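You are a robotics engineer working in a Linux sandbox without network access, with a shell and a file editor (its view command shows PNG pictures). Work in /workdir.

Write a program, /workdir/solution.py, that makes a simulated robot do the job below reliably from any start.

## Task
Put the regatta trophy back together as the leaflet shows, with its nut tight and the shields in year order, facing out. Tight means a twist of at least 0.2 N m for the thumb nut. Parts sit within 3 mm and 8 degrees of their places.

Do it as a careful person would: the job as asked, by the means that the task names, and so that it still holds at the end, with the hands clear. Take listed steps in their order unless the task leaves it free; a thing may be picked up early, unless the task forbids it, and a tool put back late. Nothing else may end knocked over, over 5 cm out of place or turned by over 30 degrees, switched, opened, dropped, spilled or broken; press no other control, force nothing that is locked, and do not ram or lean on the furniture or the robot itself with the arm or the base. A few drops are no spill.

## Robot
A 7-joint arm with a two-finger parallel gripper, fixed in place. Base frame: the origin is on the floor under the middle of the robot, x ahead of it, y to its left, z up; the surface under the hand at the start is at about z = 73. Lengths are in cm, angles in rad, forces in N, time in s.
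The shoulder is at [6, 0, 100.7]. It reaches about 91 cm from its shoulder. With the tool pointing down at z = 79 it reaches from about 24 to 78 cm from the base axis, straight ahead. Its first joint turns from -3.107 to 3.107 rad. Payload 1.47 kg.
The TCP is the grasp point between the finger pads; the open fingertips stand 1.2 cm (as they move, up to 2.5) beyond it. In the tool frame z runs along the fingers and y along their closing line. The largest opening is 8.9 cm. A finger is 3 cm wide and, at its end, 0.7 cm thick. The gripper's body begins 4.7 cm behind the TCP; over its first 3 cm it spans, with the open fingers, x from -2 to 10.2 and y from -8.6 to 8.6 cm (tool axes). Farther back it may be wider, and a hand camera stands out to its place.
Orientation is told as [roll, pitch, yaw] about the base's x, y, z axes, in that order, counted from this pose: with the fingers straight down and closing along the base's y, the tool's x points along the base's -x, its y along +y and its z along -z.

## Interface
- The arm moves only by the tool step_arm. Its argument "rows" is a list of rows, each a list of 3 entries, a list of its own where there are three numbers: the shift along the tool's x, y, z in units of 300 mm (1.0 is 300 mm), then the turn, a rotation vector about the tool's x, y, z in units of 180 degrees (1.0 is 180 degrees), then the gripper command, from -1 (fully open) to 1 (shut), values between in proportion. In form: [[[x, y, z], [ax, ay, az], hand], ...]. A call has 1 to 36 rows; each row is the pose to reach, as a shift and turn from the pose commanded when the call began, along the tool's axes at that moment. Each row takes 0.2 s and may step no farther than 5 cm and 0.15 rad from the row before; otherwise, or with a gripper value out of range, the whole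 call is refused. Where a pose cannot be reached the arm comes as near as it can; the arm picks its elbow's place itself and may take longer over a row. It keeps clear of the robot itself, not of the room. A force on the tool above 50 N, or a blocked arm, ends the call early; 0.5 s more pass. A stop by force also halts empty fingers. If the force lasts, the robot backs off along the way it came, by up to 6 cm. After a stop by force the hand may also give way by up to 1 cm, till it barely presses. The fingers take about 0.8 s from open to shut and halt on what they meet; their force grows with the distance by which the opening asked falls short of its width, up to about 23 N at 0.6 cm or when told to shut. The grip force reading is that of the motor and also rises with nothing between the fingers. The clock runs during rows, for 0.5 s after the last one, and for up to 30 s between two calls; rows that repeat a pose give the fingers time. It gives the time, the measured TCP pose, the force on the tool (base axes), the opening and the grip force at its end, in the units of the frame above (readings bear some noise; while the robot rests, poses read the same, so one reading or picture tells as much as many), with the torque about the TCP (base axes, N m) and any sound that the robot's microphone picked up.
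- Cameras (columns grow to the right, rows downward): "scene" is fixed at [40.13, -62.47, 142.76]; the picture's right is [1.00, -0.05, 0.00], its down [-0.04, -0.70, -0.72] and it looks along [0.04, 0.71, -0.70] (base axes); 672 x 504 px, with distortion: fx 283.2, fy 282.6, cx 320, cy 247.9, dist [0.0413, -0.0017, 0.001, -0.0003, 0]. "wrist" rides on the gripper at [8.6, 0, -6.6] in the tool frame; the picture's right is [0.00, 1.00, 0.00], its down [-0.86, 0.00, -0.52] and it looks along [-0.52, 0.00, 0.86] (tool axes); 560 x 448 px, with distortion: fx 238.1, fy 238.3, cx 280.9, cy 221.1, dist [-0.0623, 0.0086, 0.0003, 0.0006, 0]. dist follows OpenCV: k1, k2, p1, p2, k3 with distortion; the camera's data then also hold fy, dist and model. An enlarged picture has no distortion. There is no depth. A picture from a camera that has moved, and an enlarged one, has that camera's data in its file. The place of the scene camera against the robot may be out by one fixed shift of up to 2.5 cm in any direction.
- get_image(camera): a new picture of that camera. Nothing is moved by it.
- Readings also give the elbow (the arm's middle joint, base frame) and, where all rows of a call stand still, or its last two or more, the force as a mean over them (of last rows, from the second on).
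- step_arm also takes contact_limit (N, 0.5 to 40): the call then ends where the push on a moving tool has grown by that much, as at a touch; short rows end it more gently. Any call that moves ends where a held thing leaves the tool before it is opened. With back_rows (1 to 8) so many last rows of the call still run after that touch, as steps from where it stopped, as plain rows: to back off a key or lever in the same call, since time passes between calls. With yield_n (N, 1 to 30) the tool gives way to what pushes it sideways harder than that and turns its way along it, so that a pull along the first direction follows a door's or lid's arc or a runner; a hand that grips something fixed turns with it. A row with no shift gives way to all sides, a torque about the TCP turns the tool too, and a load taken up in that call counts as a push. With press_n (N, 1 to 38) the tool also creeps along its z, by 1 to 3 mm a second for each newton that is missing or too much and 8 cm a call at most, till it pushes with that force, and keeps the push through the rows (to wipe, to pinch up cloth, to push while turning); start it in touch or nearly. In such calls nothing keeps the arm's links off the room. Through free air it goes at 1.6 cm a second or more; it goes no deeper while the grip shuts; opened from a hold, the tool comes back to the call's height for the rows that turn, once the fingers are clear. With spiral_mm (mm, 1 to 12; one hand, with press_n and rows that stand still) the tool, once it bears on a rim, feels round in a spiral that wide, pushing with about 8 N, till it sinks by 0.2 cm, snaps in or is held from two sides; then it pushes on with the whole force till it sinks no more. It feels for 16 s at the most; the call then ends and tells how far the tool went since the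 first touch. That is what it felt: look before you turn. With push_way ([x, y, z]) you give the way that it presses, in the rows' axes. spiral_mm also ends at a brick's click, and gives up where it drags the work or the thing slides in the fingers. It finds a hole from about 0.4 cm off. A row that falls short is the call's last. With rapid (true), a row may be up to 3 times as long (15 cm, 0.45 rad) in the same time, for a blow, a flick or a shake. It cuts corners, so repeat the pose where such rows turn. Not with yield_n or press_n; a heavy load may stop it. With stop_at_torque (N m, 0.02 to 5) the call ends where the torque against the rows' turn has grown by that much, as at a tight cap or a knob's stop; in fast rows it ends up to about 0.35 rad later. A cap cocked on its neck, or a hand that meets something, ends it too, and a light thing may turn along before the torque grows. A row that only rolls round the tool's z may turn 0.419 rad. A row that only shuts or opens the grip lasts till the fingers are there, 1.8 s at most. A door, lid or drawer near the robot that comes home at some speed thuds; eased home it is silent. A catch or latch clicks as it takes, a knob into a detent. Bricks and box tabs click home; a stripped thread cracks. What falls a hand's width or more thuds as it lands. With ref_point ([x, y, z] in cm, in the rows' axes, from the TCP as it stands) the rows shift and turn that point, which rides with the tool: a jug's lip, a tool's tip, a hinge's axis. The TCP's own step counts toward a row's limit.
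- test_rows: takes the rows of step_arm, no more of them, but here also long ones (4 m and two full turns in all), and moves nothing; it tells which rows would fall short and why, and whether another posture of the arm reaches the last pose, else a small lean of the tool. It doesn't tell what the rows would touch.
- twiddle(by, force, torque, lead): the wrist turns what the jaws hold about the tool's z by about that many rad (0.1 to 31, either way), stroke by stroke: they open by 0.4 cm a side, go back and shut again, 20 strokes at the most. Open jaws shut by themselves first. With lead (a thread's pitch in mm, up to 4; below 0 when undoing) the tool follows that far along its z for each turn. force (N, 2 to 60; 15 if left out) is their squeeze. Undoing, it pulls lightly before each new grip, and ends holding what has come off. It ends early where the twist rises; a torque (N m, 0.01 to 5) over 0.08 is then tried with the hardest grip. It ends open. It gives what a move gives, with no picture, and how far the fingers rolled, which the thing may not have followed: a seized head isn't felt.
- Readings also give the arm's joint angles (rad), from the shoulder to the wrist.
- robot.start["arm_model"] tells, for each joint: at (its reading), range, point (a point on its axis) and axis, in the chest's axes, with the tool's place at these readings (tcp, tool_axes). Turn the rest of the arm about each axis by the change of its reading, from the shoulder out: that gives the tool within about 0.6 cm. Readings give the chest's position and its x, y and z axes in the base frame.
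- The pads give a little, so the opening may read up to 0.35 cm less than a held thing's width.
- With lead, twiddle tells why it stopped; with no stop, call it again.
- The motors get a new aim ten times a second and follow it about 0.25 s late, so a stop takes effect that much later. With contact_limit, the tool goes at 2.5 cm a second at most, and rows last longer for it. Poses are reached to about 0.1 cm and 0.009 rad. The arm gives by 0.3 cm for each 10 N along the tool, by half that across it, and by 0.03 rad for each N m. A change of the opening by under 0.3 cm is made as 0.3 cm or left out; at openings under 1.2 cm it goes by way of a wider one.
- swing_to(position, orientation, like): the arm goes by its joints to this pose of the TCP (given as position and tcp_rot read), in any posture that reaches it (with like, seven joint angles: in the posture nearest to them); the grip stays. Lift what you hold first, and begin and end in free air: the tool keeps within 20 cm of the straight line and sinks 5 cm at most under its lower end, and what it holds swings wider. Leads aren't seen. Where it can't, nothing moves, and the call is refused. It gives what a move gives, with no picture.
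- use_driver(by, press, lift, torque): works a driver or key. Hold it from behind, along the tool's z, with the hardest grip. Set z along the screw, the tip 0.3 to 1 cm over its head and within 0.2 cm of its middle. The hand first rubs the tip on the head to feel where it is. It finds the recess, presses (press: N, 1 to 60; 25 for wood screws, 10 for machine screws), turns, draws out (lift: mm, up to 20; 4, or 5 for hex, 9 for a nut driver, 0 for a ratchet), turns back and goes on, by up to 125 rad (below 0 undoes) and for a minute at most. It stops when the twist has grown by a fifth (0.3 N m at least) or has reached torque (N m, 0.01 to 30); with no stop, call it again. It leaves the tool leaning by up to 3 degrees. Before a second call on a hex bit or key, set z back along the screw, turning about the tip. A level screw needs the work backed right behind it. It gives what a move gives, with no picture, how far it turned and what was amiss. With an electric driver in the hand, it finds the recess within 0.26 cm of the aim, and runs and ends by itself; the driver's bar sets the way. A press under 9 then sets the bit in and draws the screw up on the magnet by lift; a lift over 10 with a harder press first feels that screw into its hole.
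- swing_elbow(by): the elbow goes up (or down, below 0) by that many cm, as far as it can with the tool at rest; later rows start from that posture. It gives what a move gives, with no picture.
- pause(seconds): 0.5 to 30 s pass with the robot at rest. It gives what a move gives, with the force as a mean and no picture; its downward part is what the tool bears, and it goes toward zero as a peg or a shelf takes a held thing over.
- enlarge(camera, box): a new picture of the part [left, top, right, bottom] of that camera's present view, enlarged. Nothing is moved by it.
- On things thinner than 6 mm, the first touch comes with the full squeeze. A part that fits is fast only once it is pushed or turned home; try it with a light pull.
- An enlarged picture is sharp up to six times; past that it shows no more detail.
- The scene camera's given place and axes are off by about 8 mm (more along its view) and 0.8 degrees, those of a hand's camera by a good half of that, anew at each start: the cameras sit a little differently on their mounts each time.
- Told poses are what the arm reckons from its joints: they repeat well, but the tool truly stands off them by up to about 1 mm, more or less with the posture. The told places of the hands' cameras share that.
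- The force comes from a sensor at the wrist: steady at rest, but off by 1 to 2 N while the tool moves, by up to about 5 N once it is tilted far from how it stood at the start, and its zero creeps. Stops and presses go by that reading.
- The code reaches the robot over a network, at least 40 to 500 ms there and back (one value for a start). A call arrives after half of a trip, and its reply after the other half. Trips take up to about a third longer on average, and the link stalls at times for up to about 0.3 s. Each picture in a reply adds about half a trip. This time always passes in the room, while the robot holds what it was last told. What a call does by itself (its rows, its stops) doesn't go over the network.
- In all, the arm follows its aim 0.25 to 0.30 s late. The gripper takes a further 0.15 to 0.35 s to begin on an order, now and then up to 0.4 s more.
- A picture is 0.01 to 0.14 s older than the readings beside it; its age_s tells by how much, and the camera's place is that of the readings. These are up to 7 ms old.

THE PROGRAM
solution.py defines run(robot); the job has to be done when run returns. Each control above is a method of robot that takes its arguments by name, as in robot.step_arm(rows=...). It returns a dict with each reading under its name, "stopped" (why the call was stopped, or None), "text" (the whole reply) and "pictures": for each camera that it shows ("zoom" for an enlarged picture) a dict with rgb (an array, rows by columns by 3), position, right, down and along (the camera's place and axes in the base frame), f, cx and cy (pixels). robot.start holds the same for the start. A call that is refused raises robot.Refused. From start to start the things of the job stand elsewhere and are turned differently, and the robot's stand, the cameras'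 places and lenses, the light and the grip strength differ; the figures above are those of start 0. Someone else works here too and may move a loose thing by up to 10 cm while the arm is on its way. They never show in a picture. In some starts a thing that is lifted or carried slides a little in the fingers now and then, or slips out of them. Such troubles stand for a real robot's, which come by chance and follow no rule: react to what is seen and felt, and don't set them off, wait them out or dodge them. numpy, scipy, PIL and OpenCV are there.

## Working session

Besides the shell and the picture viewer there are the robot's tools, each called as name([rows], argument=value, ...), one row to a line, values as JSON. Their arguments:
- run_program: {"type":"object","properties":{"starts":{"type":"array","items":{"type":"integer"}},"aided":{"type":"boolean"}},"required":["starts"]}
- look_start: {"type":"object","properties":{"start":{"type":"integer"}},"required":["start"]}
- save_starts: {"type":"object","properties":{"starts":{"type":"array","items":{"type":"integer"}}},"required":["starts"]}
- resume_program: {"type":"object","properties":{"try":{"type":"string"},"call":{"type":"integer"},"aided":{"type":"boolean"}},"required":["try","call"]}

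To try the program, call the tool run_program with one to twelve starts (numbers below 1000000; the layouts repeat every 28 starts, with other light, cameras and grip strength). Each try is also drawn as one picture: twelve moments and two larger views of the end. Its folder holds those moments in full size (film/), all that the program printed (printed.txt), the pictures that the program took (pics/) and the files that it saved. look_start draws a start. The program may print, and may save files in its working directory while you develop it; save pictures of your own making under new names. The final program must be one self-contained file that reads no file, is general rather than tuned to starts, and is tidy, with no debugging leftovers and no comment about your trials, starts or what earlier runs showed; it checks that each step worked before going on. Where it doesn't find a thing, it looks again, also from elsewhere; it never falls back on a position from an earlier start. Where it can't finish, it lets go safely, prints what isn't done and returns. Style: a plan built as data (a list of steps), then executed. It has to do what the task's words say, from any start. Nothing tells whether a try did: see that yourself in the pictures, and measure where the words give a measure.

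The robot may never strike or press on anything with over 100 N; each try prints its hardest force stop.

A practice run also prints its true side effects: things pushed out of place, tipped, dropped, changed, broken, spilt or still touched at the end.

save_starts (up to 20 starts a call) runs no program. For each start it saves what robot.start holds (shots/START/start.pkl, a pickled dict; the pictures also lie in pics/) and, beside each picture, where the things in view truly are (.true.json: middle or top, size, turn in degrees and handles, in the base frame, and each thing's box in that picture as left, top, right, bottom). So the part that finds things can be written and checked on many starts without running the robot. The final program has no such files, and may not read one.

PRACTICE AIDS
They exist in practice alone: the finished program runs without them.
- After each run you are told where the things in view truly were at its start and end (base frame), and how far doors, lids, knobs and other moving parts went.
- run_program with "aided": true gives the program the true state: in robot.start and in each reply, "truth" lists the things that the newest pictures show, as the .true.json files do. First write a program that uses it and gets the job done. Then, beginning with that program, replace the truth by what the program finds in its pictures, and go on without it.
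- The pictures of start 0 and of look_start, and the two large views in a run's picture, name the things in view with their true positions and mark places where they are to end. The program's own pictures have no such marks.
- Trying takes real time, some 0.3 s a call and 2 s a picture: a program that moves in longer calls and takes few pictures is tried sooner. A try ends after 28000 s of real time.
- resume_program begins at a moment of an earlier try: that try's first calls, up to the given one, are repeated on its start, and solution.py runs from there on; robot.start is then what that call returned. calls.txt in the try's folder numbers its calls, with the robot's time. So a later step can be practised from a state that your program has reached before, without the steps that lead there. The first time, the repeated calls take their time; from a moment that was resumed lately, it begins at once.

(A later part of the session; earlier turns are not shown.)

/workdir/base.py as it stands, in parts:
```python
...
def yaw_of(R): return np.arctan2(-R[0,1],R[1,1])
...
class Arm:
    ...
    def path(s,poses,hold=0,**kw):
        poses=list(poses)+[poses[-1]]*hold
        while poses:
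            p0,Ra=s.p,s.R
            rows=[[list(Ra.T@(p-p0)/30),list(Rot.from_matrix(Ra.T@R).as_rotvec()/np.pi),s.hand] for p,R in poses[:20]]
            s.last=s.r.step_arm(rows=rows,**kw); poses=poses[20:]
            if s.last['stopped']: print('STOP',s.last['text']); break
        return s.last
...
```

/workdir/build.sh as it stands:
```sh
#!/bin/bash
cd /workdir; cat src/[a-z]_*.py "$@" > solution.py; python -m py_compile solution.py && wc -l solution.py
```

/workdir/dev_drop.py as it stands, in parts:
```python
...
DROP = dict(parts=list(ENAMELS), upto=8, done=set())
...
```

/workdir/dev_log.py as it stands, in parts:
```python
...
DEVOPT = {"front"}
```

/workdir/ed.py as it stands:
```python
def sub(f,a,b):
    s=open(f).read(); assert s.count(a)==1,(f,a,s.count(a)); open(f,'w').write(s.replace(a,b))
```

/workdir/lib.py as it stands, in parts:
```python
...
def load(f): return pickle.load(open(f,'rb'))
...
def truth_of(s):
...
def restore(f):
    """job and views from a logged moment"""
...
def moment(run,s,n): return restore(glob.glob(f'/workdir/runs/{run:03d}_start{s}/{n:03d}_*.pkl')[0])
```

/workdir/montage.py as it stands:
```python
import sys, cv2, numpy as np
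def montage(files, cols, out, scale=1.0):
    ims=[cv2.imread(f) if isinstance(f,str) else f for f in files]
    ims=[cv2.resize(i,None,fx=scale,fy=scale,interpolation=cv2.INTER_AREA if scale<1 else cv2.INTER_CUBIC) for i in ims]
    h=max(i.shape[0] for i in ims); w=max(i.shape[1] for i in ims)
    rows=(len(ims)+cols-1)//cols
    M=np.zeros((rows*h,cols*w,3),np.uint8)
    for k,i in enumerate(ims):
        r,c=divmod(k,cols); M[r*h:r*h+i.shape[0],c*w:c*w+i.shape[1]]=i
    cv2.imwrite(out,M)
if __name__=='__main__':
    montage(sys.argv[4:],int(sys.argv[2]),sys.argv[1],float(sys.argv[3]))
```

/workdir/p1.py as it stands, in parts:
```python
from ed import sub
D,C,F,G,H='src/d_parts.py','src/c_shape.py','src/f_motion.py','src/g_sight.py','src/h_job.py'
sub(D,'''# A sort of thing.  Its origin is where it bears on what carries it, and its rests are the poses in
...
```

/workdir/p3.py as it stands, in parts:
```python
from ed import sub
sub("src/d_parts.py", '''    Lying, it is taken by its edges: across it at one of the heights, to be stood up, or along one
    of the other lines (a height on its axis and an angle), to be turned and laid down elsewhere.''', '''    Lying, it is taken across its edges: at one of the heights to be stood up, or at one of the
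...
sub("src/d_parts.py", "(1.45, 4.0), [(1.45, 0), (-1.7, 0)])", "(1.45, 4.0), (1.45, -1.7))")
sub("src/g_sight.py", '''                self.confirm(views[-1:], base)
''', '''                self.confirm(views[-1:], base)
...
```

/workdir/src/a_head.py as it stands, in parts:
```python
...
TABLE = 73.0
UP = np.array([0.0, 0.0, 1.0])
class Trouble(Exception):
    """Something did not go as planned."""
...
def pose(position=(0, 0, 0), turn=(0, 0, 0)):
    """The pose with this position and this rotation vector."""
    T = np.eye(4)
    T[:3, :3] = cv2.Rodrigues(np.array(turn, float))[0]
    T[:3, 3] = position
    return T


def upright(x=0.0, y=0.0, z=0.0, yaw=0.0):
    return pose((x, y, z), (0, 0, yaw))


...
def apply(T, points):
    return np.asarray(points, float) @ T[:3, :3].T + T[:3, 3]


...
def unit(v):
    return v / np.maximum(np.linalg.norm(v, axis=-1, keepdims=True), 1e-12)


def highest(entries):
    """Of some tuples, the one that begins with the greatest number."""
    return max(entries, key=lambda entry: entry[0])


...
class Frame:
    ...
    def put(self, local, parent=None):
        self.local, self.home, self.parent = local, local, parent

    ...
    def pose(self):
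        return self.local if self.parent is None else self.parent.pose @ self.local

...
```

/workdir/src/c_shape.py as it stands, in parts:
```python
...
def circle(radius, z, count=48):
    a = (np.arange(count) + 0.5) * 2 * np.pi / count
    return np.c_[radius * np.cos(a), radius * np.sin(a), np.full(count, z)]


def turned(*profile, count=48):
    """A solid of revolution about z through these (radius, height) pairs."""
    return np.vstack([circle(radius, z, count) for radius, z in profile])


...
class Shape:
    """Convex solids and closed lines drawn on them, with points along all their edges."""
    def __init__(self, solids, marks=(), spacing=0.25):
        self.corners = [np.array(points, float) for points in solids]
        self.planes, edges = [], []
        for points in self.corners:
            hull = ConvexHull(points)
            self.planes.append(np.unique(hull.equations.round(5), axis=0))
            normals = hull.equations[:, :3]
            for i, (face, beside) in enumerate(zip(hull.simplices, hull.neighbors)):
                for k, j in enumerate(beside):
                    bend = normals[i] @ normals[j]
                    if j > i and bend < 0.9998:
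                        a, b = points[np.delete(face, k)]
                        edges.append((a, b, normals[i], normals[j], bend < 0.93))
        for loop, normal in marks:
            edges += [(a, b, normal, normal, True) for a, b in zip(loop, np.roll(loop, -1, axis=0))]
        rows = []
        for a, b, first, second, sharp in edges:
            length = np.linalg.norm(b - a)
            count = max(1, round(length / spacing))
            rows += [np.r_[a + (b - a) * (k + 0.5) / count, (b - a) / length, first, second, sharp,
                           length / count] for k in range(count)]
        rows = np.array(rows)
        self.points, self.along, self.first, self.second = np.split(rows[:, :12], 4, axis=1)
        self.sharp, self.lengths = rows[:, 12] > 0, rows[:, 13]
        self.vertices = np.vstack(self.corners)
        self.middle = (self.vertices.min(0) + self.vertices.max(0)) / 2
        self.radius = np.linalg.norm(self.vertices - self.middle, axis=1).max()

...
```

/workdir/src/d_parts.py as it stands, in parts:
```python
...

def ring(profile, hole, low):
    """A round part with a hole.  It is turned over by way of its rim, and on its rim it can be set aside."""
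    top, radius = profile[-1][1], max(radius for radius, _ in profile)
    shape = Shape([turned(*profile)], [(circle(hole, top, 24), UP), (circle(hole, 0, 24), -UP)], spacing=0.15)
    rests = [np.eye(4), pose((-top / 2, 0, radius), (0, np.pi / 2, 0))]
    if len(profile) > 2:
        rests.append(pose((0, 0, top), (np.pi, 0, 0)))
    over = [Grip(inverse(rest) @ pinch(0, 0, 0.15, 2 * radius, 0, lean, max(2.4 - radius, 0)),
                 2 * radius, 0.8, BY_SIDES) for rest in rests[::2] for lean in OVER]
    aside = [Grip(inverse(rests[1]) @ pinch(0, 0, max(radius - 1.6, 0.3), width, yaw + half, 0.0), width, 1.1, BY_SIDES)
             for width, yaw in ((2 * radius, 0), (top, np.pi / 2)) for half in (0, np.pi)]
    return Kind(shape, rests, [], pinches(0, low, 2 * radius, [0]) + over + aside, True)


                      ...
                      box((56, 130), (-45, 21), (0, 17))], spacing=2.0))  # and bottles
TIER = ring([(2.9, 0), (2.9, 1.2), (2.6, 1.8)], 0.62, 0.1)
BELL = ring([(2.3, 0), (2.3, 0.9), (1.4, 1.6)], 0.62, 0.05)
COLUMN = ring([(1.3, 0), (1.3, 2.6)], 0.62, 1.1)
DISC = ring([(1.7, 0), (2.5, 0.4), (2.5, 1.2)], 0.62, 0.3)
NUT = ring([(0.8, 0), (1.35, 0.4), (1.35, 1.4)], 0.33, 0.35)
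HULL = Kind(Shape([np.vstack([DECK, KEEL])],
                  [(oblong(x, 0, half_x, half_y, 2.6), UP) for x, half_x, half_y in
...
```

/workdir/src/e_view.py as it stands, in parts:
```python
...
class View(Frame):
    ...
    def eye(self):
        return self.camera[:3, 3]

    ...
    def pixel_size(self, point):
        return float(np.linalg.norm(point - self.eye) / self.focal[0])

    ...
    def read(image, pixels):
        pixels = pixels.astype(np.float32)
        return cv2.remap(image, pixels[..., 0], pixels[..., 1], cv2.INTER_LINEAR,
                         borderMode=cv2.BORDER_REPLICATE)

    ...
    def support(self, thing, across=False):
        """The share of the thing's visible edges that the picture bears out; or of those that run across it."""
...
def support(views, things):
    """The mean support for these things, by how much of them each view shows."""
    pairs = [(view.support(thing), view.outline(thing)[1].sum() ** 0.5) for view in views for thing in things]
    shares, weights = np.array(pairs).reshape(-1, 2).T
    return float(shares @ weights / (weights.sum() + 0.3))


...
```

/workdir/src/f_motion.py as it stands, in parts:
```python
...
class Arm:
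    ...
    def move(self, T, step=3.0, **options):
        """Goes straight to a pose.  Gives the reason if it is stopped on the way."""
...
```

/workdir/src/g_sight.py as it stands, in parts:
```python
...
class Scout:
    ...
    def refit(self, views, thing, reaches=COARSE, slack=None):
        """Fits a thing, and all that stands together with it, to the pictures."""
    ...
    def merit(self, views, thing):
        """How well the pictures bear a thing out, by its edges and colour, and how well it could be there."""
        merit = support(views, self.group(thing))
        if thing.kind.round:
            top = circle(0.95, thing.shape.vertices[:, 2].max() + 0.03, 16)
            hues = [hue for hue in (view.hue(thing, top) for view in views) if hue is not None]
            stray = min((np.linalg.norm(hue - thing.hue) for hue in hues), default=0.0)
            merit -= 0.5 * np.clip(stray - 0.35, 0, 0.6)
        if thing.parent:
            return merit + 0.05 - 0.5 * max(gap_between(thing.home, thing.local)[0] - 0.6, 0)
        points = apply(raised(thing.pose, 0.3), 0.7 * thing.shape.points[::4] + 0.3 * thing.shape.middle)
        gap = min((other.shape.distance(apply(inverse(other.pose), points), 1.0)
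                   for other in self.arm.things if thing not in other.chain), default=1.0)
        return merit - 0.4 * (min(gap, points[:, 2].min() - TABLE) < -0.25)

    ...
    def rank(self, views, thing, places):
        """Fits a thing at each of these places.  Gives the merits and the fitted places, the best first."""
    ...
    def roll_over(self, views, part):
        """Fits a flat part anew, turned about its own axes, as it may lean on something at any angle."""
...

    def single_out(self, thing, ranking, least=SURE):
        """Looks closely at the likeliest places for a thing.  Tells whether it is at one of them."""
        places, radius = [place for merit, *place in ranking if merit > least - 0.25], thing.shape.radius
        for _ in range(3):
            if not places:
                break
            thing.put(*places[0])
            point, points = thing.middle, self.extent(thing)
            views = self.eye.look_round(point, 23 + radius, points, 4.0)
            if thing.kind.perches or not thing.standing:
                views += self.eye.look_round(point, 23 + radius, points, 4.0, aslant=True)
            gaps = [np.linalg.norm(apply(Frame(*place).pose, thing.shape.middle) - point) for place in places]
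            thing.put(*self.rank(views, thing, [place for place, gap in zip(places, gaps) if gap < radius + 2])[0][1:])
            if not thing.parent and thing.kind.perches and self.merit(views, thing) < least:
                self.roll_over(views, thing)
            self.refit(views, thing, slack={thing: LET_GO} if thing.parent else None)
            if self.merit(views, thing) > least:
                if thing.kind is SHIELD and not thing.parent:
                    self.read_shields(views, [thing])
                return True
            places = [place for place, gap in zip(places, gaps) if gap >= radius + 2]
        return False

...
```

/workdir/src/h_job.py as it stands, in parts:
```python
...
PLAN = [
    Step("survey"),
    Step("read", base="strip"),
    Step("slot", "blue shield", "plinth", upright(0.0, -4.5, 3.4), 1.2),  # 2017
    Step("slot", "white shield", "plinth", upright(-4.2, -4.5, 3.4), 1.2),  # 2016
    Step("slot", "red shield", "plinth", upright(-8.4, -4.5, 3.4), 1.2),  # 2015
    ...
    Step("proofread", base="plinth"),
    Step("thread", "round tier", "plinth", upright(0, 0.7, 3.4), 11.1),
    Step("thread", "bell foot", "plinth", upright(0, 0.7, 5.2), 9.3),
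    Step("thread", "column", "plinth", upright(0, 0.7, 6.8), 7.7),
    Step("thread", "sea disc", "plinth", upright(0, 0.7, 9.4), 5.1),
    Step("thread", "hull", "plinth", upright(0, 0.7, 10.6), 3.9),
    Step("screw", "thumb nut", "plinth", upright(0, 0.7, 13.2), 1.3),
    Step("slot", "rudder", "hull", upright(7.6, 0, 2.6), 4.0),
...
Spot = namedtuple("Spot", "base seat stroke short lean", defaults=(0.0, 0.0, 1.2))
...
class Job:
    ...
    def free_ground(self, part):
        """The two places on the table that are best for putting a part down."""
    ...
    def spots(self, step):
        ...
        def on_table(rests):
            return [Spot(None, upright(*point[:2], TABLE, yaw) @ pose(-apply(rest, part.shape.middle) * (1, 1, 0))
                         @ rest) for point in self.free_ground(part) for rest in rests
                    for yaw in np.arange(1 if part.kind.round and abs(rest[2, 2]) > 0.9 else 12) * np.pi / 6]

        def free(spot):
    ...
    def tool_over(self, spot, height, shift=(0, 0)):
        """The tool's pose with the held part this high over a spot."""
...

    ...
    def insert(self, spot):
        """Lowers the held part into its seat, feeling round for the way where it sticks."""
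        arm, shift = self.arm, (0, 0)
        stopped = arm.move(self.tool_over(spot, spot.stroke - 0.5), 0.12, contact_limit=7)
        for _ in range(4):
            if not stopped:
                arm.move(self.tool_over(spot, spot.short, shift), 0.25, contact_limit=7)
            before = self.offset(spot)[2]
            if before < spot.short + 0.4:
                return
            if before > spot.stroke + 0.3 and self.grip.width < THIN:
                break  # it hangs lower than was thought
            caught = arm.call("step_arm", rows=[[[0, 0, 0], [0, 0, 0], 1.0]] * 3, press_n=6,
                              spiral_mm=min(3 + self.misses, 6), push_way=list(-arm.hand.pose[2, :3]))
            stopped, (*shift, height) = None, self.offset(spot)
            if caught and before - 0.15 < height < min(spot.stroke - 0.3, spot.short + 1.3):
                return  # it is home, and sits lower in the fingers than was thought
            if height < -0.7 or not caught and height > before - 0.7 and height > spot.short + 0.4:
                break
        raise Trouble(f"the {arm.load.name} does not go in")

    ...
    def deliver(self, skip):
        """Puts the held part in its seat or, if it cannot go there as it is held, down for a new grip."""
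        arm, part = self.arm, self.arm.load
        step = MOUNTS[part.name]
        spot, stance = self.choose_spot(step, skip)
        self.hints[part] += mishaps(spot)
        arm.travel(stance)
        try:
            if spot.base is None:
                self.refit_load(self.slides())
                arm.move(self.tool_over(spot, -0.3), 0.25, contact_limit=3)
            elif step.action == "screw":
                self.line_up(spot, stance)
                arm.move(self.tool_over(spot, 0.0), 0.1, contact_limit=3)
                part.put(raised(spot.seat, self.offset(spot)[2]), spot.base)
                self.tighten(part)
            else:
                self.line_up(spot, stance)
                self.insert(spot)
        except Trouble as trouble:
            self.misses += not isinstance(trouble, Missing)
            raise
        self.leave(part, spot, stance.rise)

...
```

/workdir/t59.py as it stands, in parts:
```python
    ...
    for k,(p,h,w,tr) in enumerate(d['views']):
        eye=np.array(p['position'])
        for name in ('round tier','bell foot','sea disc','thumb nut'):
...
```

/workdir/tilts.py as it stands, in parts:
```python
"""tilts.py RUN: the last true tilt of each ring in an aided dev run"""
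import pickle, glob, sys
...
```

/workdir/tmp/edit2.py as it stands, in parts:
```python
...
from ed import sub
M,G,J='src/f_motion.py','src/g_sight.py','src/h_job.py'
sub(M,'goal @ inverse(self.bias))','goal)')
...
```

View /workdir/tmp/m.png

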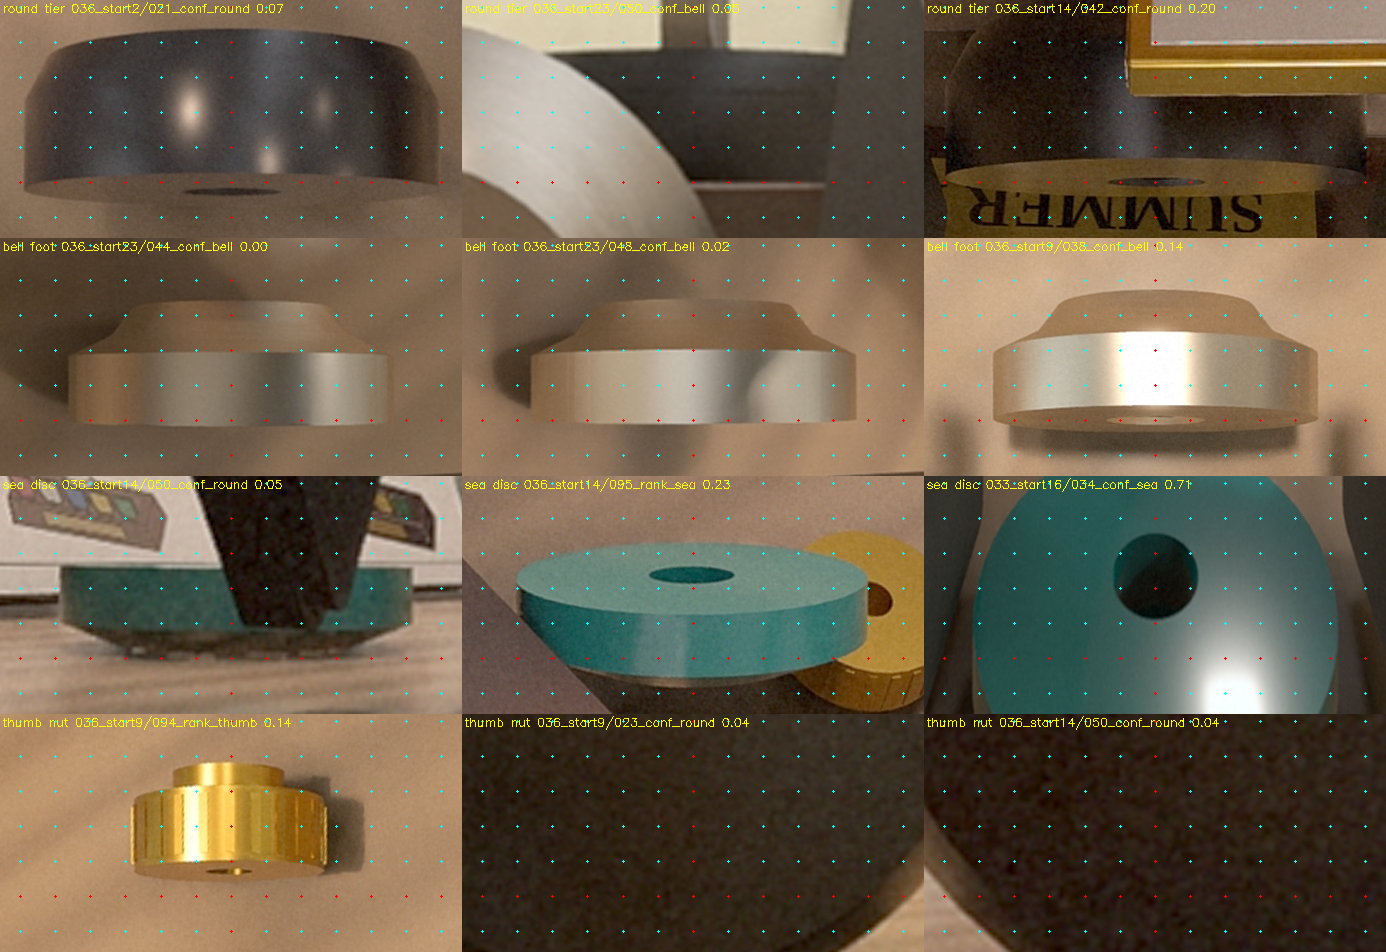

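```bash
cd /workdir && cat ed.py && python - <<'E'
from ed import sub
sub('src/c_shape.py',"bend < 0.93","bend < 0.88")
sub('src/d_parts.py','''def ring(profile, hole, low):
    """A round part with a hole.  It is turned over by way of its rim, and on its rim it can be set aside."""
    top, radius = profile[-1][1], max(radius for radius, _ in profile)
    shape = Shape([turned(*profile)], [(circle(hole, top, 24), UP), (circle(hole, 0, 24), -UP)], spacing=0.15)
    rests = [np.eye(4), pose((-top / 2, 0, radius), (0, np.pi / 2, 0))]
    if len(profile) > 2:
''','''def layings(kind, point, rests):
    """The poses of a part that lies on the table in one of these rests, with its middle over a point."""
    return [upright(*point[:2], TABLE, yaw) @ pose(-apply(rest, kind.shape.middle) * (1, 1, 0)) @ rest
            for rest in rests for yaw in np.arange(1 if kind.round and abs(rest[2, 2]) > 0.9 else 12) * np.pi / 6]


def ring(hole, low, *profiles):
    """A round part with a hole.  It is turned over by way of its rim, and on its rim it can be set aside.

    It rests upright, on its rim and, if its ends differ, upside down.
    """
    radius, top = np.vstack(profiles).max(0)
    shape = Shape([turned(*profile) for profile in profiles],
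                  [(circle(hole, top, 24), UP), (circle(hole, 0, 24), -UP)], spacing=0.15)
    rests = [np.eye(4), pose((-top / 2, 0, radius), (0, np.pi / 2, 0))]
    if len(np.vstack(profiles)) > 2:
''')
sub('src/d_parts.py','''TIER = ring([(2.9, 0), (2.9, 1.2), (2.6, 1.8)], 0.62, 0.1)
BELL = ring([(2.3, 0), (2.3, 0.9), (1.4, 1.6)], 0.62, 0.05)
COLUMN = ring([(1.3, 0), (1.3, 2.6)], 0.62, 1.1)
DISC = ring([(1.7, 0), (2.5, 0.4), (2.5, 1.2)], 0.62, 0.3)
NUT = ring([(0.8, 0), (1.35, 0.4), (1.35, 1.4)], 0.33, 0.35)
''','''TIER = ring(0.62, 0.1, [(2.9, 0), (2.9, 1.2), (2.6, 1.8)])
BELL = ring(0.62, 0.05, [(2.3, 0), (2.3, 0.9), (1.4, 1.6)])
COLUMN = ring(0.62, 1.1, [(1.3, 0), (1.3, 2.6)])
DISC = ring(0.62, 0.3, [(1.7, 0), (2.5, 0.4), (2.5, 1.2)])
NUT = ring(0.33, 0.35, [(0.8, 0), (0.8, 0.4)], [(1.35, 0.4), (1.35, 1.4)])
''')
sub('src/h_job.py','''            return [Spot(None, upright(*point[:2], TABLE, yaw) @ pose(-apply(rest, part.shape.middle) * (1, 1, 0))
                         @ rest) for point in self.free_ground(part) for rest in rests
                    for yaw in np.arange(1 if part.kind.round and abs(rest[2, 2]) > 0.9 else 12) * np.pi / 6]
''','''            return [Spot(None, T) for point in self.free_ground(part) for T in layings(part.kind, point, rests)]
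''')
sub('src/g_sight.py','''    def single_out(self''','''    def turn_over(self, views, part):
        """Fits a ring anew in all ways that it may lie, and then both ways round, as its ends look much alike."""
        for others in (layings(part.kind, part.middle, part.kind.rests), []):
            places = [part.local @ flip for flip in part.kind.rests[::2]] + others
            part.put(*self.rank(views, part, [(T, None) for T in places])[0][1:])

    def single_out(self''')
E
cat > t60.py <<'E'
from lib import *
# every logged close look at a free ring: which way does turn_over say, and by what margin?
RN={'round':'round tier','bell':'bell foot','sea':'sea disc','thumb':'thumb nut'}
for f in sorted(glob.glob(f'runs/{sys.argv[1]}_start*/[0-9]*_rank_*.pkl')):
    name=RN.get(f[:-4].split('_')[-1]); d=load(f)
    if not name or not d['views'] or d['views'][0][0]['f']<400: continue
    job,views=restore(f); t=job.things[name]; sc=job.scout
    tr=[x for v in views for x in v.truth or [] if x['name']==name]
    if t.parent or not tr or np.linalg.norm(t.middle-tr[0]['centre'])>2 or views[0].pixel_size(t.middle)>0.04: continue
    was=t.pose[2,2]; sc.turn_over(views,t)
    r=sc.rank(views,t,[(t.local@fl,None) for fl in t.kind.rests[::2]]); t.put(*r[0][1:])
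    print(f[9:-4],len(views),'true tilt',tr[0]['tilt'],'was %.0f now %.0f'%(np.degrees(np.arccos(np.clip(was,-1,1))),np.degrees(np.arccos(np.clip(t.pose[2,2],-1,1)))),[round(float(m),2) for m,*_ in r],(tr[0]['centre']-t.middle).round(1),flush=True)
E
time python t60.py 036
```

```text
def sub(f,a,b):
    s=open(f).read(); assert s.count(a)==1,(f,a,s.count(a)); open(f,'w').write(s.replace(a,b))
start14/020_rank_round 2 true tilt 149 was 0 now 0 [0.44, 0.08] [-0.2 -0.2  1.2]
start14/025_rank_round 5 true tilt 149 was 149 now 149 [0.84, 0.5] [ 0.1  0.1 -0.2]
start14/028_rank_round 2 true tilt 149 was 0 now 0 [0.44, 0.11] [-0.3 -0.2  1.2]
start14/030_rank_round 2 true tilt 149 was 0 now 0 [0.45, 0.09] [-0.2 -0.2  1.2]
start14/032_rank_round 5 true tilt 149 was 149 now 149 [0.86, 0.5] [ 0.1  0.1 -0.2]
start14/036_rank_round 2 true tilt 149 was 0 now 0 [0.44, 0.11] [-0.2 -0.2  1.2]
start14/038_rank_round 2 true tilt 149 was 0 now 0 [0.44, 0.09] [-0.2 -0.2  1.2]
start14/040_rank_round 5 true tilt 149 was 149 now 149 [0.84, 0.5] [ 0.1  0.1 -0.2]
start14/048_rank_round 5 true tilt 90 was 90 now 90 [0.87, 0.49] [ 0.   0.1 -0.2]
start14/060_rank_bell 5 true tilt 41 was 180 now 180 [0.42, 0.39] [-0.3 -0.3  1.2]
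start14/064_rank_bell 5 true tilt 41 was 180 now 180 [0.41, 0.38] [-0.2 -0.3  1.2]
start14/067_rank_bell 5 true tilt 41 was 41 now 41 [0.86, 0.49] [ 0.1  0.1 -0.2]
start14/095_rank_sea 5 true tilt 41 was 41 now 41 [0.9, 0.52] [ 0.1  0.1 -0.2]
start14/097_rank_sea 2 true tilt 26 was 180 now 180 [0.43, 0.08] [-0.1  0.2  0.6]
start14/100_rank_sea 5 true tilt 26 was 180 now 180 [0.48, 0.09] [-0.1  0.2  0.6]
start14/102_rank_sea 2 true tilt 26 was 26 now 25 [0.87, 0.62] [ 0.   0.1 -0.2]
start18/016_rank_round 2 true tilt 0 was 0 now 0 [0.7, 0.52] [ 0.  -0.1  0. ]
start18/028_rank_bell 5 true tilt 180 was 180 now 180 [0.83, 0.29] [ 0.  -0.1  0. ]
start18/057_rank_sea 2 true tilt 0 was 0 now 0 [0.88, 0.41] [ 0.1 -0.1  0. ]
start18/060_rank_sea 2 true tilt 0 was 0 now 0 [0.89, 0.46] [-0.  -0.1  0. ]
start18/079_rank_thumb 2 true tilt 90 was 0 now 90 [0.73, 0.48] [ 0.  -0.1 -0.1]
start18/090_rank_thumb 5 true tilt 90 was 180 now 90 [0.69, 0.51] [ 0.  -0.1 -0.1]
start18/092_rank_thumb 2 true tilt 90 was 180 now 90 [0.7, 0.58] [ 0.  -0.1 -0.1]
start18/096_rank_thumb 2 true tilt 90 was 0 now 90 [0.45, 0.19] [-0.3 -0.2 -0.1]
start2/033_rank_bell 2 true tilt 0 was 0 now 0 [0.88, 0.63] [ 0.1  0.  -0.1]
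start2/058_rank_sea 2 true tilt 0 was 0 now 0 [0.85, 0.65] [0.1 0.1 0. ]
start23/016_rank_round 5 true tilt 180 was 180 now 180 [0.86, 0.33] [ 0.  -0.1  0. ]
start23/038_rank_bell 5 true tilt 180 was 180 now 180 [0.88, 0.34] [-0.  -0.1  0. ]
start23/072_rank_sea 2 true tilt 0 was 0 now 0 [0.88, 0.68] [-0.  -0.1  0. ]
start23/089_rank_thumb 2 true tilt 0 was 0 now 0 [0.71, 0.42] [-0.  -0.1  0. ]
start9/016_rank_round 5 true tilt 180 was 180 now 180 [0.86, 0.39] [0. 0. 0.]
start9/033_rank_bell 5 true tilt 180 was 180 now 180 [0.86, 0.31] [ 0.  -0.1  0. ]
start9/094_rank_thumb 5 true tilt 90 was 90 now 90 [0.88, 0.5] [ 0.  -0.1 -0.1]
real	1m10.023s
user	1m9.119s
sys	0m0.500s
```

```bash
cd /workdir && cat > t61.py <<'E'
from lib import *
for s,n,name,truth in ((9,62,'sea disc',180),(9,63,'sea disc',180),(9,64,'sea disc',180),(9,89,'thumb nut',180),(9,99,'thumb nut',180),(9,100,'thumb nut',180),(9,101,'thumb nut',180)):
    job,views=moment(36,s,n); t=job.things[name]; sc=job.scout
    sc.turn_over(views,t); r=sc.rank(views,t,[(t.local@fl,None) for fl in t.kind.rests[::2]])
    print(s,n,name,len(views),[(round(float(m),2),round(T[2,2])) for m,T,_ in r],'angles',[round(np.degrees(np.arccos(unit(v.eye-t.middle)[2]))) for v in views])
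job,views=moment(36,9,94); t=job.things['thumb nut']; print([round(np.degrees(np.arccos(unit(v.eye-t.middle)[2]))) for v in views])
E
python t61.py
```

```text
9 62 sea disc 2 [(0.83, -1), (0.8, 1)] angles [13, 11]
9 63 sea disc 2 [(0.86, -1), (0.76, 1)] angles [34, 34]
9 64 sea disc 1 [(0.76, 1), (0.66, -1)] angles [48]
9 89 thumb nut 5 [(0.85, -1), (0.83, 1)] angles [37, 38, 37, 12, 12]
9 99 thumb nut 1 [(0.83, -1), (0.77, 1)] angles [6]
9 100 thumb nut 2 [(0.83, -1), (0.75, 1)] angles [34, 34]
9 101 thumb nut 1 [(0.72, 1), (0.61, -1)] angles [47]
[38, 37, 12, 38, 12]
```

```bash
cd /workdir && python - <<'E'
from ed import sub
sub('src/g_sight.py','''            merit -= 0.5 * np.clip(stray - 0.35, 0, 0.6)
''','''            sunk = abs(thing.local[2, 3] - thing.home[2, 3]) * thing.at_rest  # as it does when fitted upside down
            merit -= 0.5 * np.clip(stray - 0.35, 0, 0.6) + max(sunk - 0.15, 0)
''')
sub('src/g_sight.py','''            if thing.kind.perches or not thing.standing:
''','''            if len(thing.kind.rests) > 1:
''')
sub('src/g_sight.py','''            if not thing.parent and thing.kind.perches and self.merit(views, thing) < least:
                self.roll_over(views, thing)
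''','''            if not thing.parent and thing.kind.round:
                self.turn_over(views, thing)
            elif not thing.parent and thing.kind.perches and self.merit(views, thing) < least:
                self.roll_over(views, thing)
''')
E
python t61.py; cat > t62.py <<'E'
from lib import *
# how far above or below its seat or rest does a ring fit, by truth tilt?
RN={'round':'round tier','bell':'bell foot','sea':'sea disc','thumb':'thumb nut'}; out={}
for f in sorted(glob.glob('runs/03[2346]_start*/[0-9]*_conf_*.pkl')):
    name=RN.get(f[:-4].split('_')[-1])
    if not name: continue
    d=load(f); home,local,par=d['things'][name]; tr=[x for v in d['views'] for x in v[3] or [] if x['name']==name]
    if tr and par!='hold': out.setdefault((name,par,round(home[2,2]),round(tr[0]['tilt']/90)*90),[]).append(round(float(local[2,3]-home[2,3]),2))
for k,v in sorted(out.items(),key=str): print(k,len(v),min(v),np.median(v).round(2),max(v))
E
python t62.py
```

```text
9 62 sea disc 2 [(0.83, -1), (0.8, 1)] angles [13, 11]
9 63 sea disc 2 [(0.86, -1), (0.76, 1)] angles [34, 34]
9 64 sea disc 1 [(0.76, 1), (0.62, -1)] angles [48]
9 89 thumb nut 5 [(0.85, -1), (0.78, 1)] angles [37, 38, 37, 12, 12]
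9 99 thumb nut 1 [(0.83, -1), (0.77, 1)] angles [6]
9 100 thumb nut 2 [(0.83, -1), (0.75, 1)] angles [34, 34]
9 101 thumb nut 1 [(0.72, 1), (0.61, -1)] angles [47]
[38, 37, 12, 38, 12]
('bell foot', 'plinth', 1, 0) 19 0.09 0.16 0.36
('bell foot', None, -1, 180) 6 0.14 0.17 0.2
('bell foot', None, 0, 90) 12 -0.05 0.01 0.03
('bell foot', None, 1, 0) 34 0.02 0.11 0.18
('round tier', 'plinth', 1, 0) 15 0.04 0.1 0.22
('round tier', None, -1, 180) 6 -0.01 0.15 0.17
('round tier', None, 0, 90) 14 -0.31 -0.05 -0.01
('round tier', None, 1, 0) 32 -0.02 0.08 0.23
('sea disc', 'plinth', 1, 0) 14 0.04 0.12 0.17
('sea disc', 'plinth', 1, 180) 5 -0.29 -0.18 0.0
('sea disc', None, 1, 0) 38 -0.01 0.12 0.24
('thumb nut', 'plinth', 1, 0) 13 0.09 0.15 0.22
('thumb nut', 'plinth', 1, 180) 14 -0.36 -0.05 0.01
('thumb nut', None, 0, 90) 2 0.06 0.08 0.09
('thumb nut', None, 1, 0) 35 0.02 0.09 0.22
('thumb nut', None, 1, 180) 3 -0.11 -0.07 -0.02
```

```bash
cd /workdir && python - <<'E'
from ed import sub
sub('src/g_sight.py','''            sunk = abs(thing.local[2, 3] - thing.home[2, 3]) * thing.at_rest  # as it does when fitted upside down
            merit -= 0.5 * np.clip(stray - 0.35, 0, 0.6) + max(sunk - 0.15, 0)
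''','''            merit -= 0.5 * np.clip(stray - 0.35, 0, 0.6)
''')
sub('src/g_sight.py','''        """Fits a ring anew in all ways that it may lie, and then both ways round, as its ends look much alike."""
        for others in (layings(part.kind, part.middle, part.kind.rests), []):
            places = [part.local @ flip for flip in part.kind.rests[::2]] + others
            part.put(*self.rank(views, part, [(T, None) for T in places])[0][1:])
''','''        """Fits a ring anew in all ways that it may lie, and then both ways round.

        Its ends look much alike, but the wrong way round it fits only if it is sunk into the ground.
        """
        places = [part.local, *layings(part.kind, part.middle, part.kind.rests)]
        best, tries = self.rank(views, part, [(T, None) for T in places])[0][1], []
        for T in (best @ flip for flip in part.kind.rests[::2]):
            part.put(T)
            self.refit(views, part)
            tries.append((support(views, [part]) - part.at_rest * max(T[2, 3] - part.local[2, 3], 0), part.home))
        part.put(highest(tries)[1])
''')
s=open('t60.py').read()
s=s.replace("was=t.pose[2,2]; sc.turn_over(views,t)\n    r=sc.rank(views,t,[(t.local@fl,None) for fl in t.kind.rests[::2]]); t.put(*r[0][1:])","was=t.pose[2,2]; sc.turn_over(views,t); r=LAST[0]; sc.refit(views,t)\n    if sc.merit(views,t)<0.55: continue")
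spy='''LAST=[0]; import lib
def spy(e):
    e=list(e)
    if sys._getframe(1).f_code.co_name=='turn_over': LAST[0]=sorted(e,key=lambda x:-x[0])
    return max(e,key=lambda x:x[0])
lib.highest=spy
'''
open('t60.py','w').write(s.replace("RN=",spy+"RN=",1))
s=open('t61.py').read()
s=s.replace("r=sc.rank(views,t,[(t.local@fl,None) for fl in t.kind.rests[::2]])","r=LAST[0]").replace("for m,T,_ in r","for m,T in r").replace("for s,n",spy+"for s,n",1)
open('t61.py','w').write(s)
E
python t61.py; python t60.py 036
```

```text
9 62 sea disc 2 [(0.84, -1), (0.72, 1)] angles [13, 11]
9 63 sea disc 2 [(0.88, -1), (0.66, 1)] angles [34, 34]
9 64 sea disc 1 [(0.85, 1), (0.77, -1)] angles [47]
9 89 thumb nut 5 [(0.86, -1), (0.64, 1)] angles [37, 38, 38, 12, 12]
9 99 thumb nut 1 [(0.93, -1), (0.88, 1)] angles [6]
9 100 thumb nut 2 [(0.85, -1), (0.7, 1)] angles [34, 34]
9 101 thumb nut 1 [(0.81, 1), (0.77, -1)] angles [46]
[38, 37, 12, 38, 12]
start14/025_rank_round 5 true tilt 149 was 149 now 149 [0.85, 0.5] [ 0.1  0.1 -0.2]
start14/032_rank_round 5 true tilt 149 was 149 now 149 [0.86, 0.5] [ 0.1  0.1 -0.2]
start14/040_rank_round 5 true tilt 149 was 149 now 149 [0.84, 0.5] [ 0.1  0.1 -0.2]
start14/048_rank_round 5 true tilt 90 was 90 now 90 [0.84, 0.49] [ 0.   0.1 -0.2]
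start14/067_rank_bell 5 true tilt 41 was 41 now 41 [0.86, 0.49] [ 0.1  0.1 -0.2]
start14/095_rank_sea 5 true tilt 41 was 41 now 41 [0.9, 0.52] [ 0.1  0.1 -0.2]
start14/102_rank_sea 2 true tilt 26 was 26 now 26 [0.9, 0.65] [ 0.   0.1 -0.2]
start18/016_rank_round 2 true tilt 0 was 0 now 0 [0.75, 0.51] [ 0.  -0.1 -0.1]
start18/028_rank_bell 5 true tilt 180 was 180 now 180 [0.84, 0.35] [ 0.  -0.1 -0.2]
start18/057_rank_sea 2 true tilt 0 was 0 now 0 [0.9, 0.48] [ 0.1 -0.1 -0.1]
start18/060_rank_sea 2 true tilt 0 was 0 now 0 [0.91, 0.49] [-0.  -0.1 -0.2]
start18/079_rank_thumb 2 true tilt 90 was 0 now 90 [0.82, 0.47] [ 0.  -0.1 -0.1]
start18/090_rank_thumb 5 true tilt 90 was 180 now 90 [0.78, 0.4] [ 0.  -0.1 -0.2]
start18/092_rank_thumb 2 true tilt 90 was 180 now 90 [0.83, 0.47] [ 0.  -0.1 -0.1]
start2/033_rank_bell 2 true tilt 0 was 0 now 0 [0.88, 0.62] [ 0.1  0.  -0.2]
start2/058_rank_sea 2 true tilt 0 was 0 now 0 [0.86, 0.59] [ 0.1  0.1 -0.1]
start23/016_rank_round 5 true tilt 180 was 180 now 180 [0.87, 0.32] [ 0.  -0.1 -0.2]
start23/038_rank_bell 5 true tilt 180 was 180 now 180 [0.89, 0.36] [-0.  -0.1 -0.2]
start23/072_rank_sea 2 true tilt 0 was 0 now 0 [0.88, 0.64] [ 0.  -0.1 -0.1]
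start23/089_rank_thumb 2 true tilt 0 was 0 now 0 [0.71, 0.4] [-0.  -0.1 -0.1]
start9/016_rank_round 5 true tilt 180 was 180 now 180 [0.86, 0.41] [ 0.   0.  -0.1]
start9/033_rank_bell 5 true tilt 180 was 180 now 180 [0.86, 0.37] [ 0.  -0.1 -0.1]
start9/094_rank_thumb 5 true tilt 90 was 90 now 90 [0.87, 0.48] [ 0.  -0.1 -0.2]
```

```bash
cd /workdir && python - <<'E'
import glob,re
n=0; bad=[]
for f in sorted(glob.glob('runs/0[23]*_start*/printed.txt')):
    L=open(f).read().split('\n')
    for i,l in enumerate(L):
        if l.startswith('    twiddle') and not L[i-1].startswith('    twiddle') and 'conf_thumb' not in L[i-1]:
            n+=1
            if 'step_arm' not in L[i-1]: bad.append((f,L[i-1][:60],[x[-45:] for x in L[i:i+5] if 'twiddle' in x][-1]))
print(n,bad)
from ed import sub
sub('src/h_job.py','''                arm.move(self.tool_over(spot, 0.0), 0.1, contact_limit=3)
''','''                if not arm.move(self.tool_over(spot, 0.0), 0.1, contact_limit=3):
                    raise Trouble(f"the {part.name} does not catch on its thread")
''')
E
cat > stack.py <<'E'
"""stack.py RUN:START:x,y,yaw ... -> tmp/m.png: the most side-on late views of the rings on the rod"""
import sys, json, glob, numpy as np, cv2
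tiles = []
for arg in sys.argv[1:]:
    run, start, rest = arg.split(":"); x, y, yaw = map(float, rest.split(",")); a = np.radians(yaw)
    mid = np.array([x - 0.7 * np.sin(a), y + 0.7 * np.cos(a), 80.0]); best = []
    tw = [l for l in open(f"runs/{run}_start{start}/calls.txt") if "twiddle" in l]
    files = sorted(glob.glob(f"runs/{run}_start{start}/pics/*.json"))
    for i, f in enumerate(files):
        c = json.load(open(f)); c = c.get("camera", c)
        P, R = np.array(c["position"]), np.array([c["right"], c["down"], c["along"]]); q = R @ (mid - P)
        if q[2] < 5 or "scene" in f or i < len(files) - int(52 * 1.0): continue
        px = q[:2] / q[2] * c["f"] + (c["cx"], c["cy"]); s = c["f"] / q[2]
        if px.min() > 3 * s and (px + 3 * s < (560, 448)).all(): best.append(((P - mid)[2] / np.linalg.norm(P - mid) - s / 150, f, P, R, c))
    for _, f, P, R, c in sorted(best, key=lambda b: b[0])[:2]:
        b = np.cross((0, 0, 1), P - mid); b /= np.linalg.norm(b); u = np.cross(P - mid, b); u /= np.linalg.norm(u)
        q = (np.array([mid + sx * 4.2 * b + sz * 4.2 * u for sx, sz in ((-1, 1), (1, 1), (1, -1), (-1, -1))]) - P) @ R.T
        H = cv2.getPerspectiveTransform((q[:, :2] / q[:, 2:] * c["f"] + (c["cx"], c["cy"])).astype(np.float32), np.float32([(0, 0), (230, 0), (230, 230), (0, 230)]))
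        t = cv2.warpPerspective(cv2.imread(f.replace(".json", ".png")), H, (230, 230), flags=cv2.INTER_CUBIC)
        t = (np.clip(t / np.percentile(t, 99), 0, 1) ** 0.55 * 255).astype(np.uint8)
        cv2.putText(t, f"{start} {f.split('/')[-1][:3]}", (2, 12), 0, 0.45, (0, 255, 255), 1); tiles.append(t)
tiles += [0 * tiles[0]] * (-len(tiles) % 6)
cv2.imwrite("tmp/m.png", np.vstack([np.hstack(tiles[i:i + 6]) for i in range(0, len(tiles), 6)]))
E
python - <<'E'
import sys; sys.path.insert(0,'/workdir')
from lib import *
for s in (221,225,227,228): print(s, truth_of(s)[0]['plinth'][:2,3], round(np.degrees(yaw_of(truth_of(s)[0]['plinth']))))
E
```

```text
33 [('runs/021_start0/printed.txt', '   MOVED thumb nut [43.2, 43.4, 88.0] [43.2, 43.4, 87.2] 40.', 'st at the wrist rose to the torque asked for '), ('runs/036_start9/printed.txt', '  105_conf_plinth c 647 [0.83]  true-off [ 0.1 -0.  -0.1]', 'ed its limit at 50 N (the readings are from  ')]
221 [37.3 43.6] -49
225 [47.5 42.7] 148
227 [43.7 38.8] -49
228 [44.6 43.5] 44
```

```bash
cd /workdir && sed -i 's/ or i < len(files) - int(52 \* 1.0)/ or i < len(files) - 50/' stack.py && python stack.py 035:237:42.1,42.3,-37 035:231:37.4,39.6,-45 035:233:30.0,45.7,-48 031:221:37.3,43.6,-49 031:225:47.5,42.7,148 031:227:43.7,38.8,-49 031:228:44.6,43.5,44 && echo ok
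```

```text
ok
```

View /workdir/tmp/m.png

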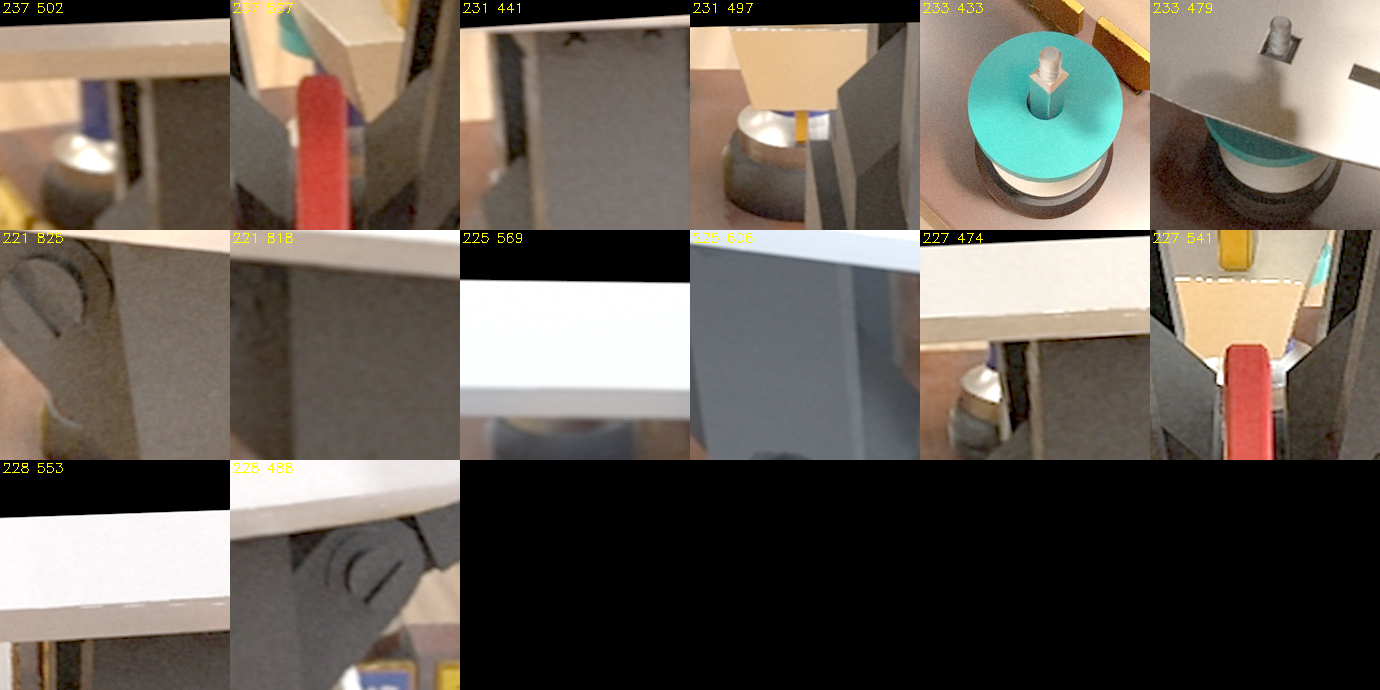

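```bash
cd /workdir && python - <<'E'
s=open('stack.py').read()
s=s.replace(' or i < len(files) - 50','').replace("80.0])","78.0])")
s=s.replace("        if px.min() > 3 * s and (px + 3 * s < (560, 448)).all(): best","""        if px.min() > 3 * s and (px + 3 * s < (560, 448)).all() and s > 14:
            im = cv2.imread(f.replace(".json", ".png")).astype(float); out = (P - mid) * (1, 1, 0) / np.linalg.norm((P - mid)[:2])
            side = np.cross((0, 0, 1), out)
            q = (np.array([mid + 2.9 * (np.cos(t) * out + np.sin(t) * side) - (0, 0, 0.9) for t in np.linspace(-1, 1, 9)]) - P) @ R.T
            p = np.clip(q[:, :2] / q[:, 2:] * c["f"] + (c["cx"], c["cy"]), 0, (559, 447)).astype(int)
            q = (mid + (0, 0, 3.0) - P) @ R.T; r = np.clip(q[:2] / q[2] * c["f"] + (c["cx"], c["cy"]), 0, (559, 447)).astype(int); top = im[r[1], r[0]]
            if top[0] > 1.25 * top[2] and top[0] > 1.15 * top[1] and np.median(im[p[:, 1], p[:, 0]]) < 90: best""")
open('stack.py','w').write(s)
E
python stack.py 035:237:42.1,42.3,-37 035:231:37.4,39.6,-45 031:221:37.3,43.6,-49 031:225:47.5,42.7,148 031:227:43.7,38.8,-49 031:228:44.6,43.5,44 && echo ok
```

```text
ok
```

View /workdir/tmp/m.png

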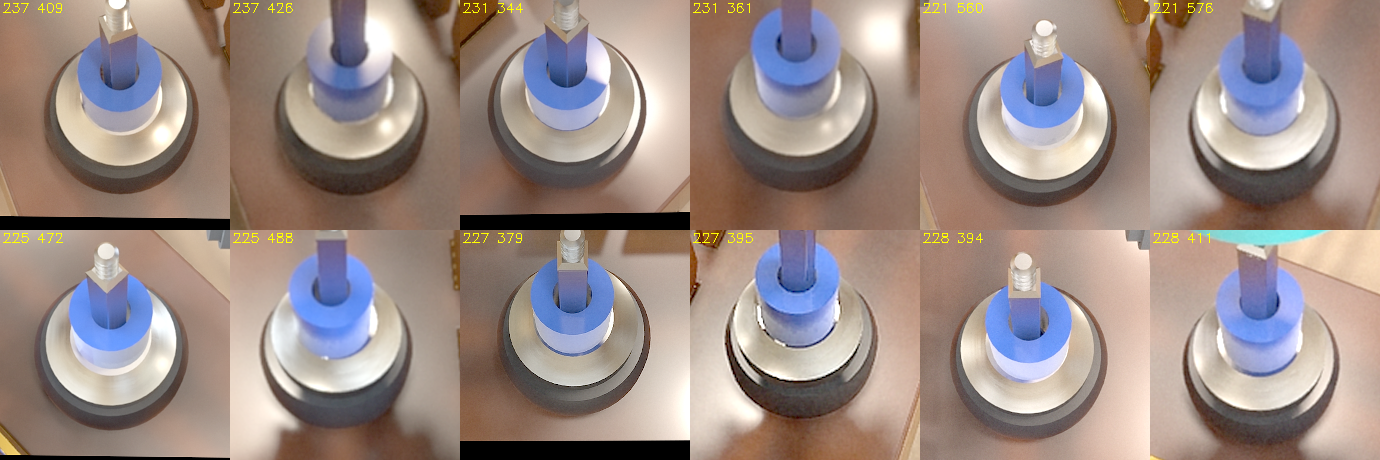

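```bash
cd /workdir && cat > dev_ring.py <<'E'


# ---- stress: no shields; the rings are dropped, tilted, on their way to the rod
DROP.update(parts=["bell foot", "sea disc", "thumb nut"], upto=7, near=0, tip=1.25, seed=1)
PLAN[:] = [s for s in PLAN if "shield" not in (s.part or "") and s.action not in ("read", "proofread", "review")]
DEVOPT.clear()
def highest(entries):
    entries = list(entries)
    if __import__("sys")._getframe(1).f_code.co_name == "turn_over": print("  ## ways", [(round(float(m), 2), round(float(T[2, 2]), 1)) for m, T in entries])
    return max(entries, key=lambda entry: entry[0])
E
./build.sh dev_log.py dev_drop.py dev_ring.py && awk 'length>120 {print FILENAME": "FNR}' src/*
```

```text
2088 solution.py
```

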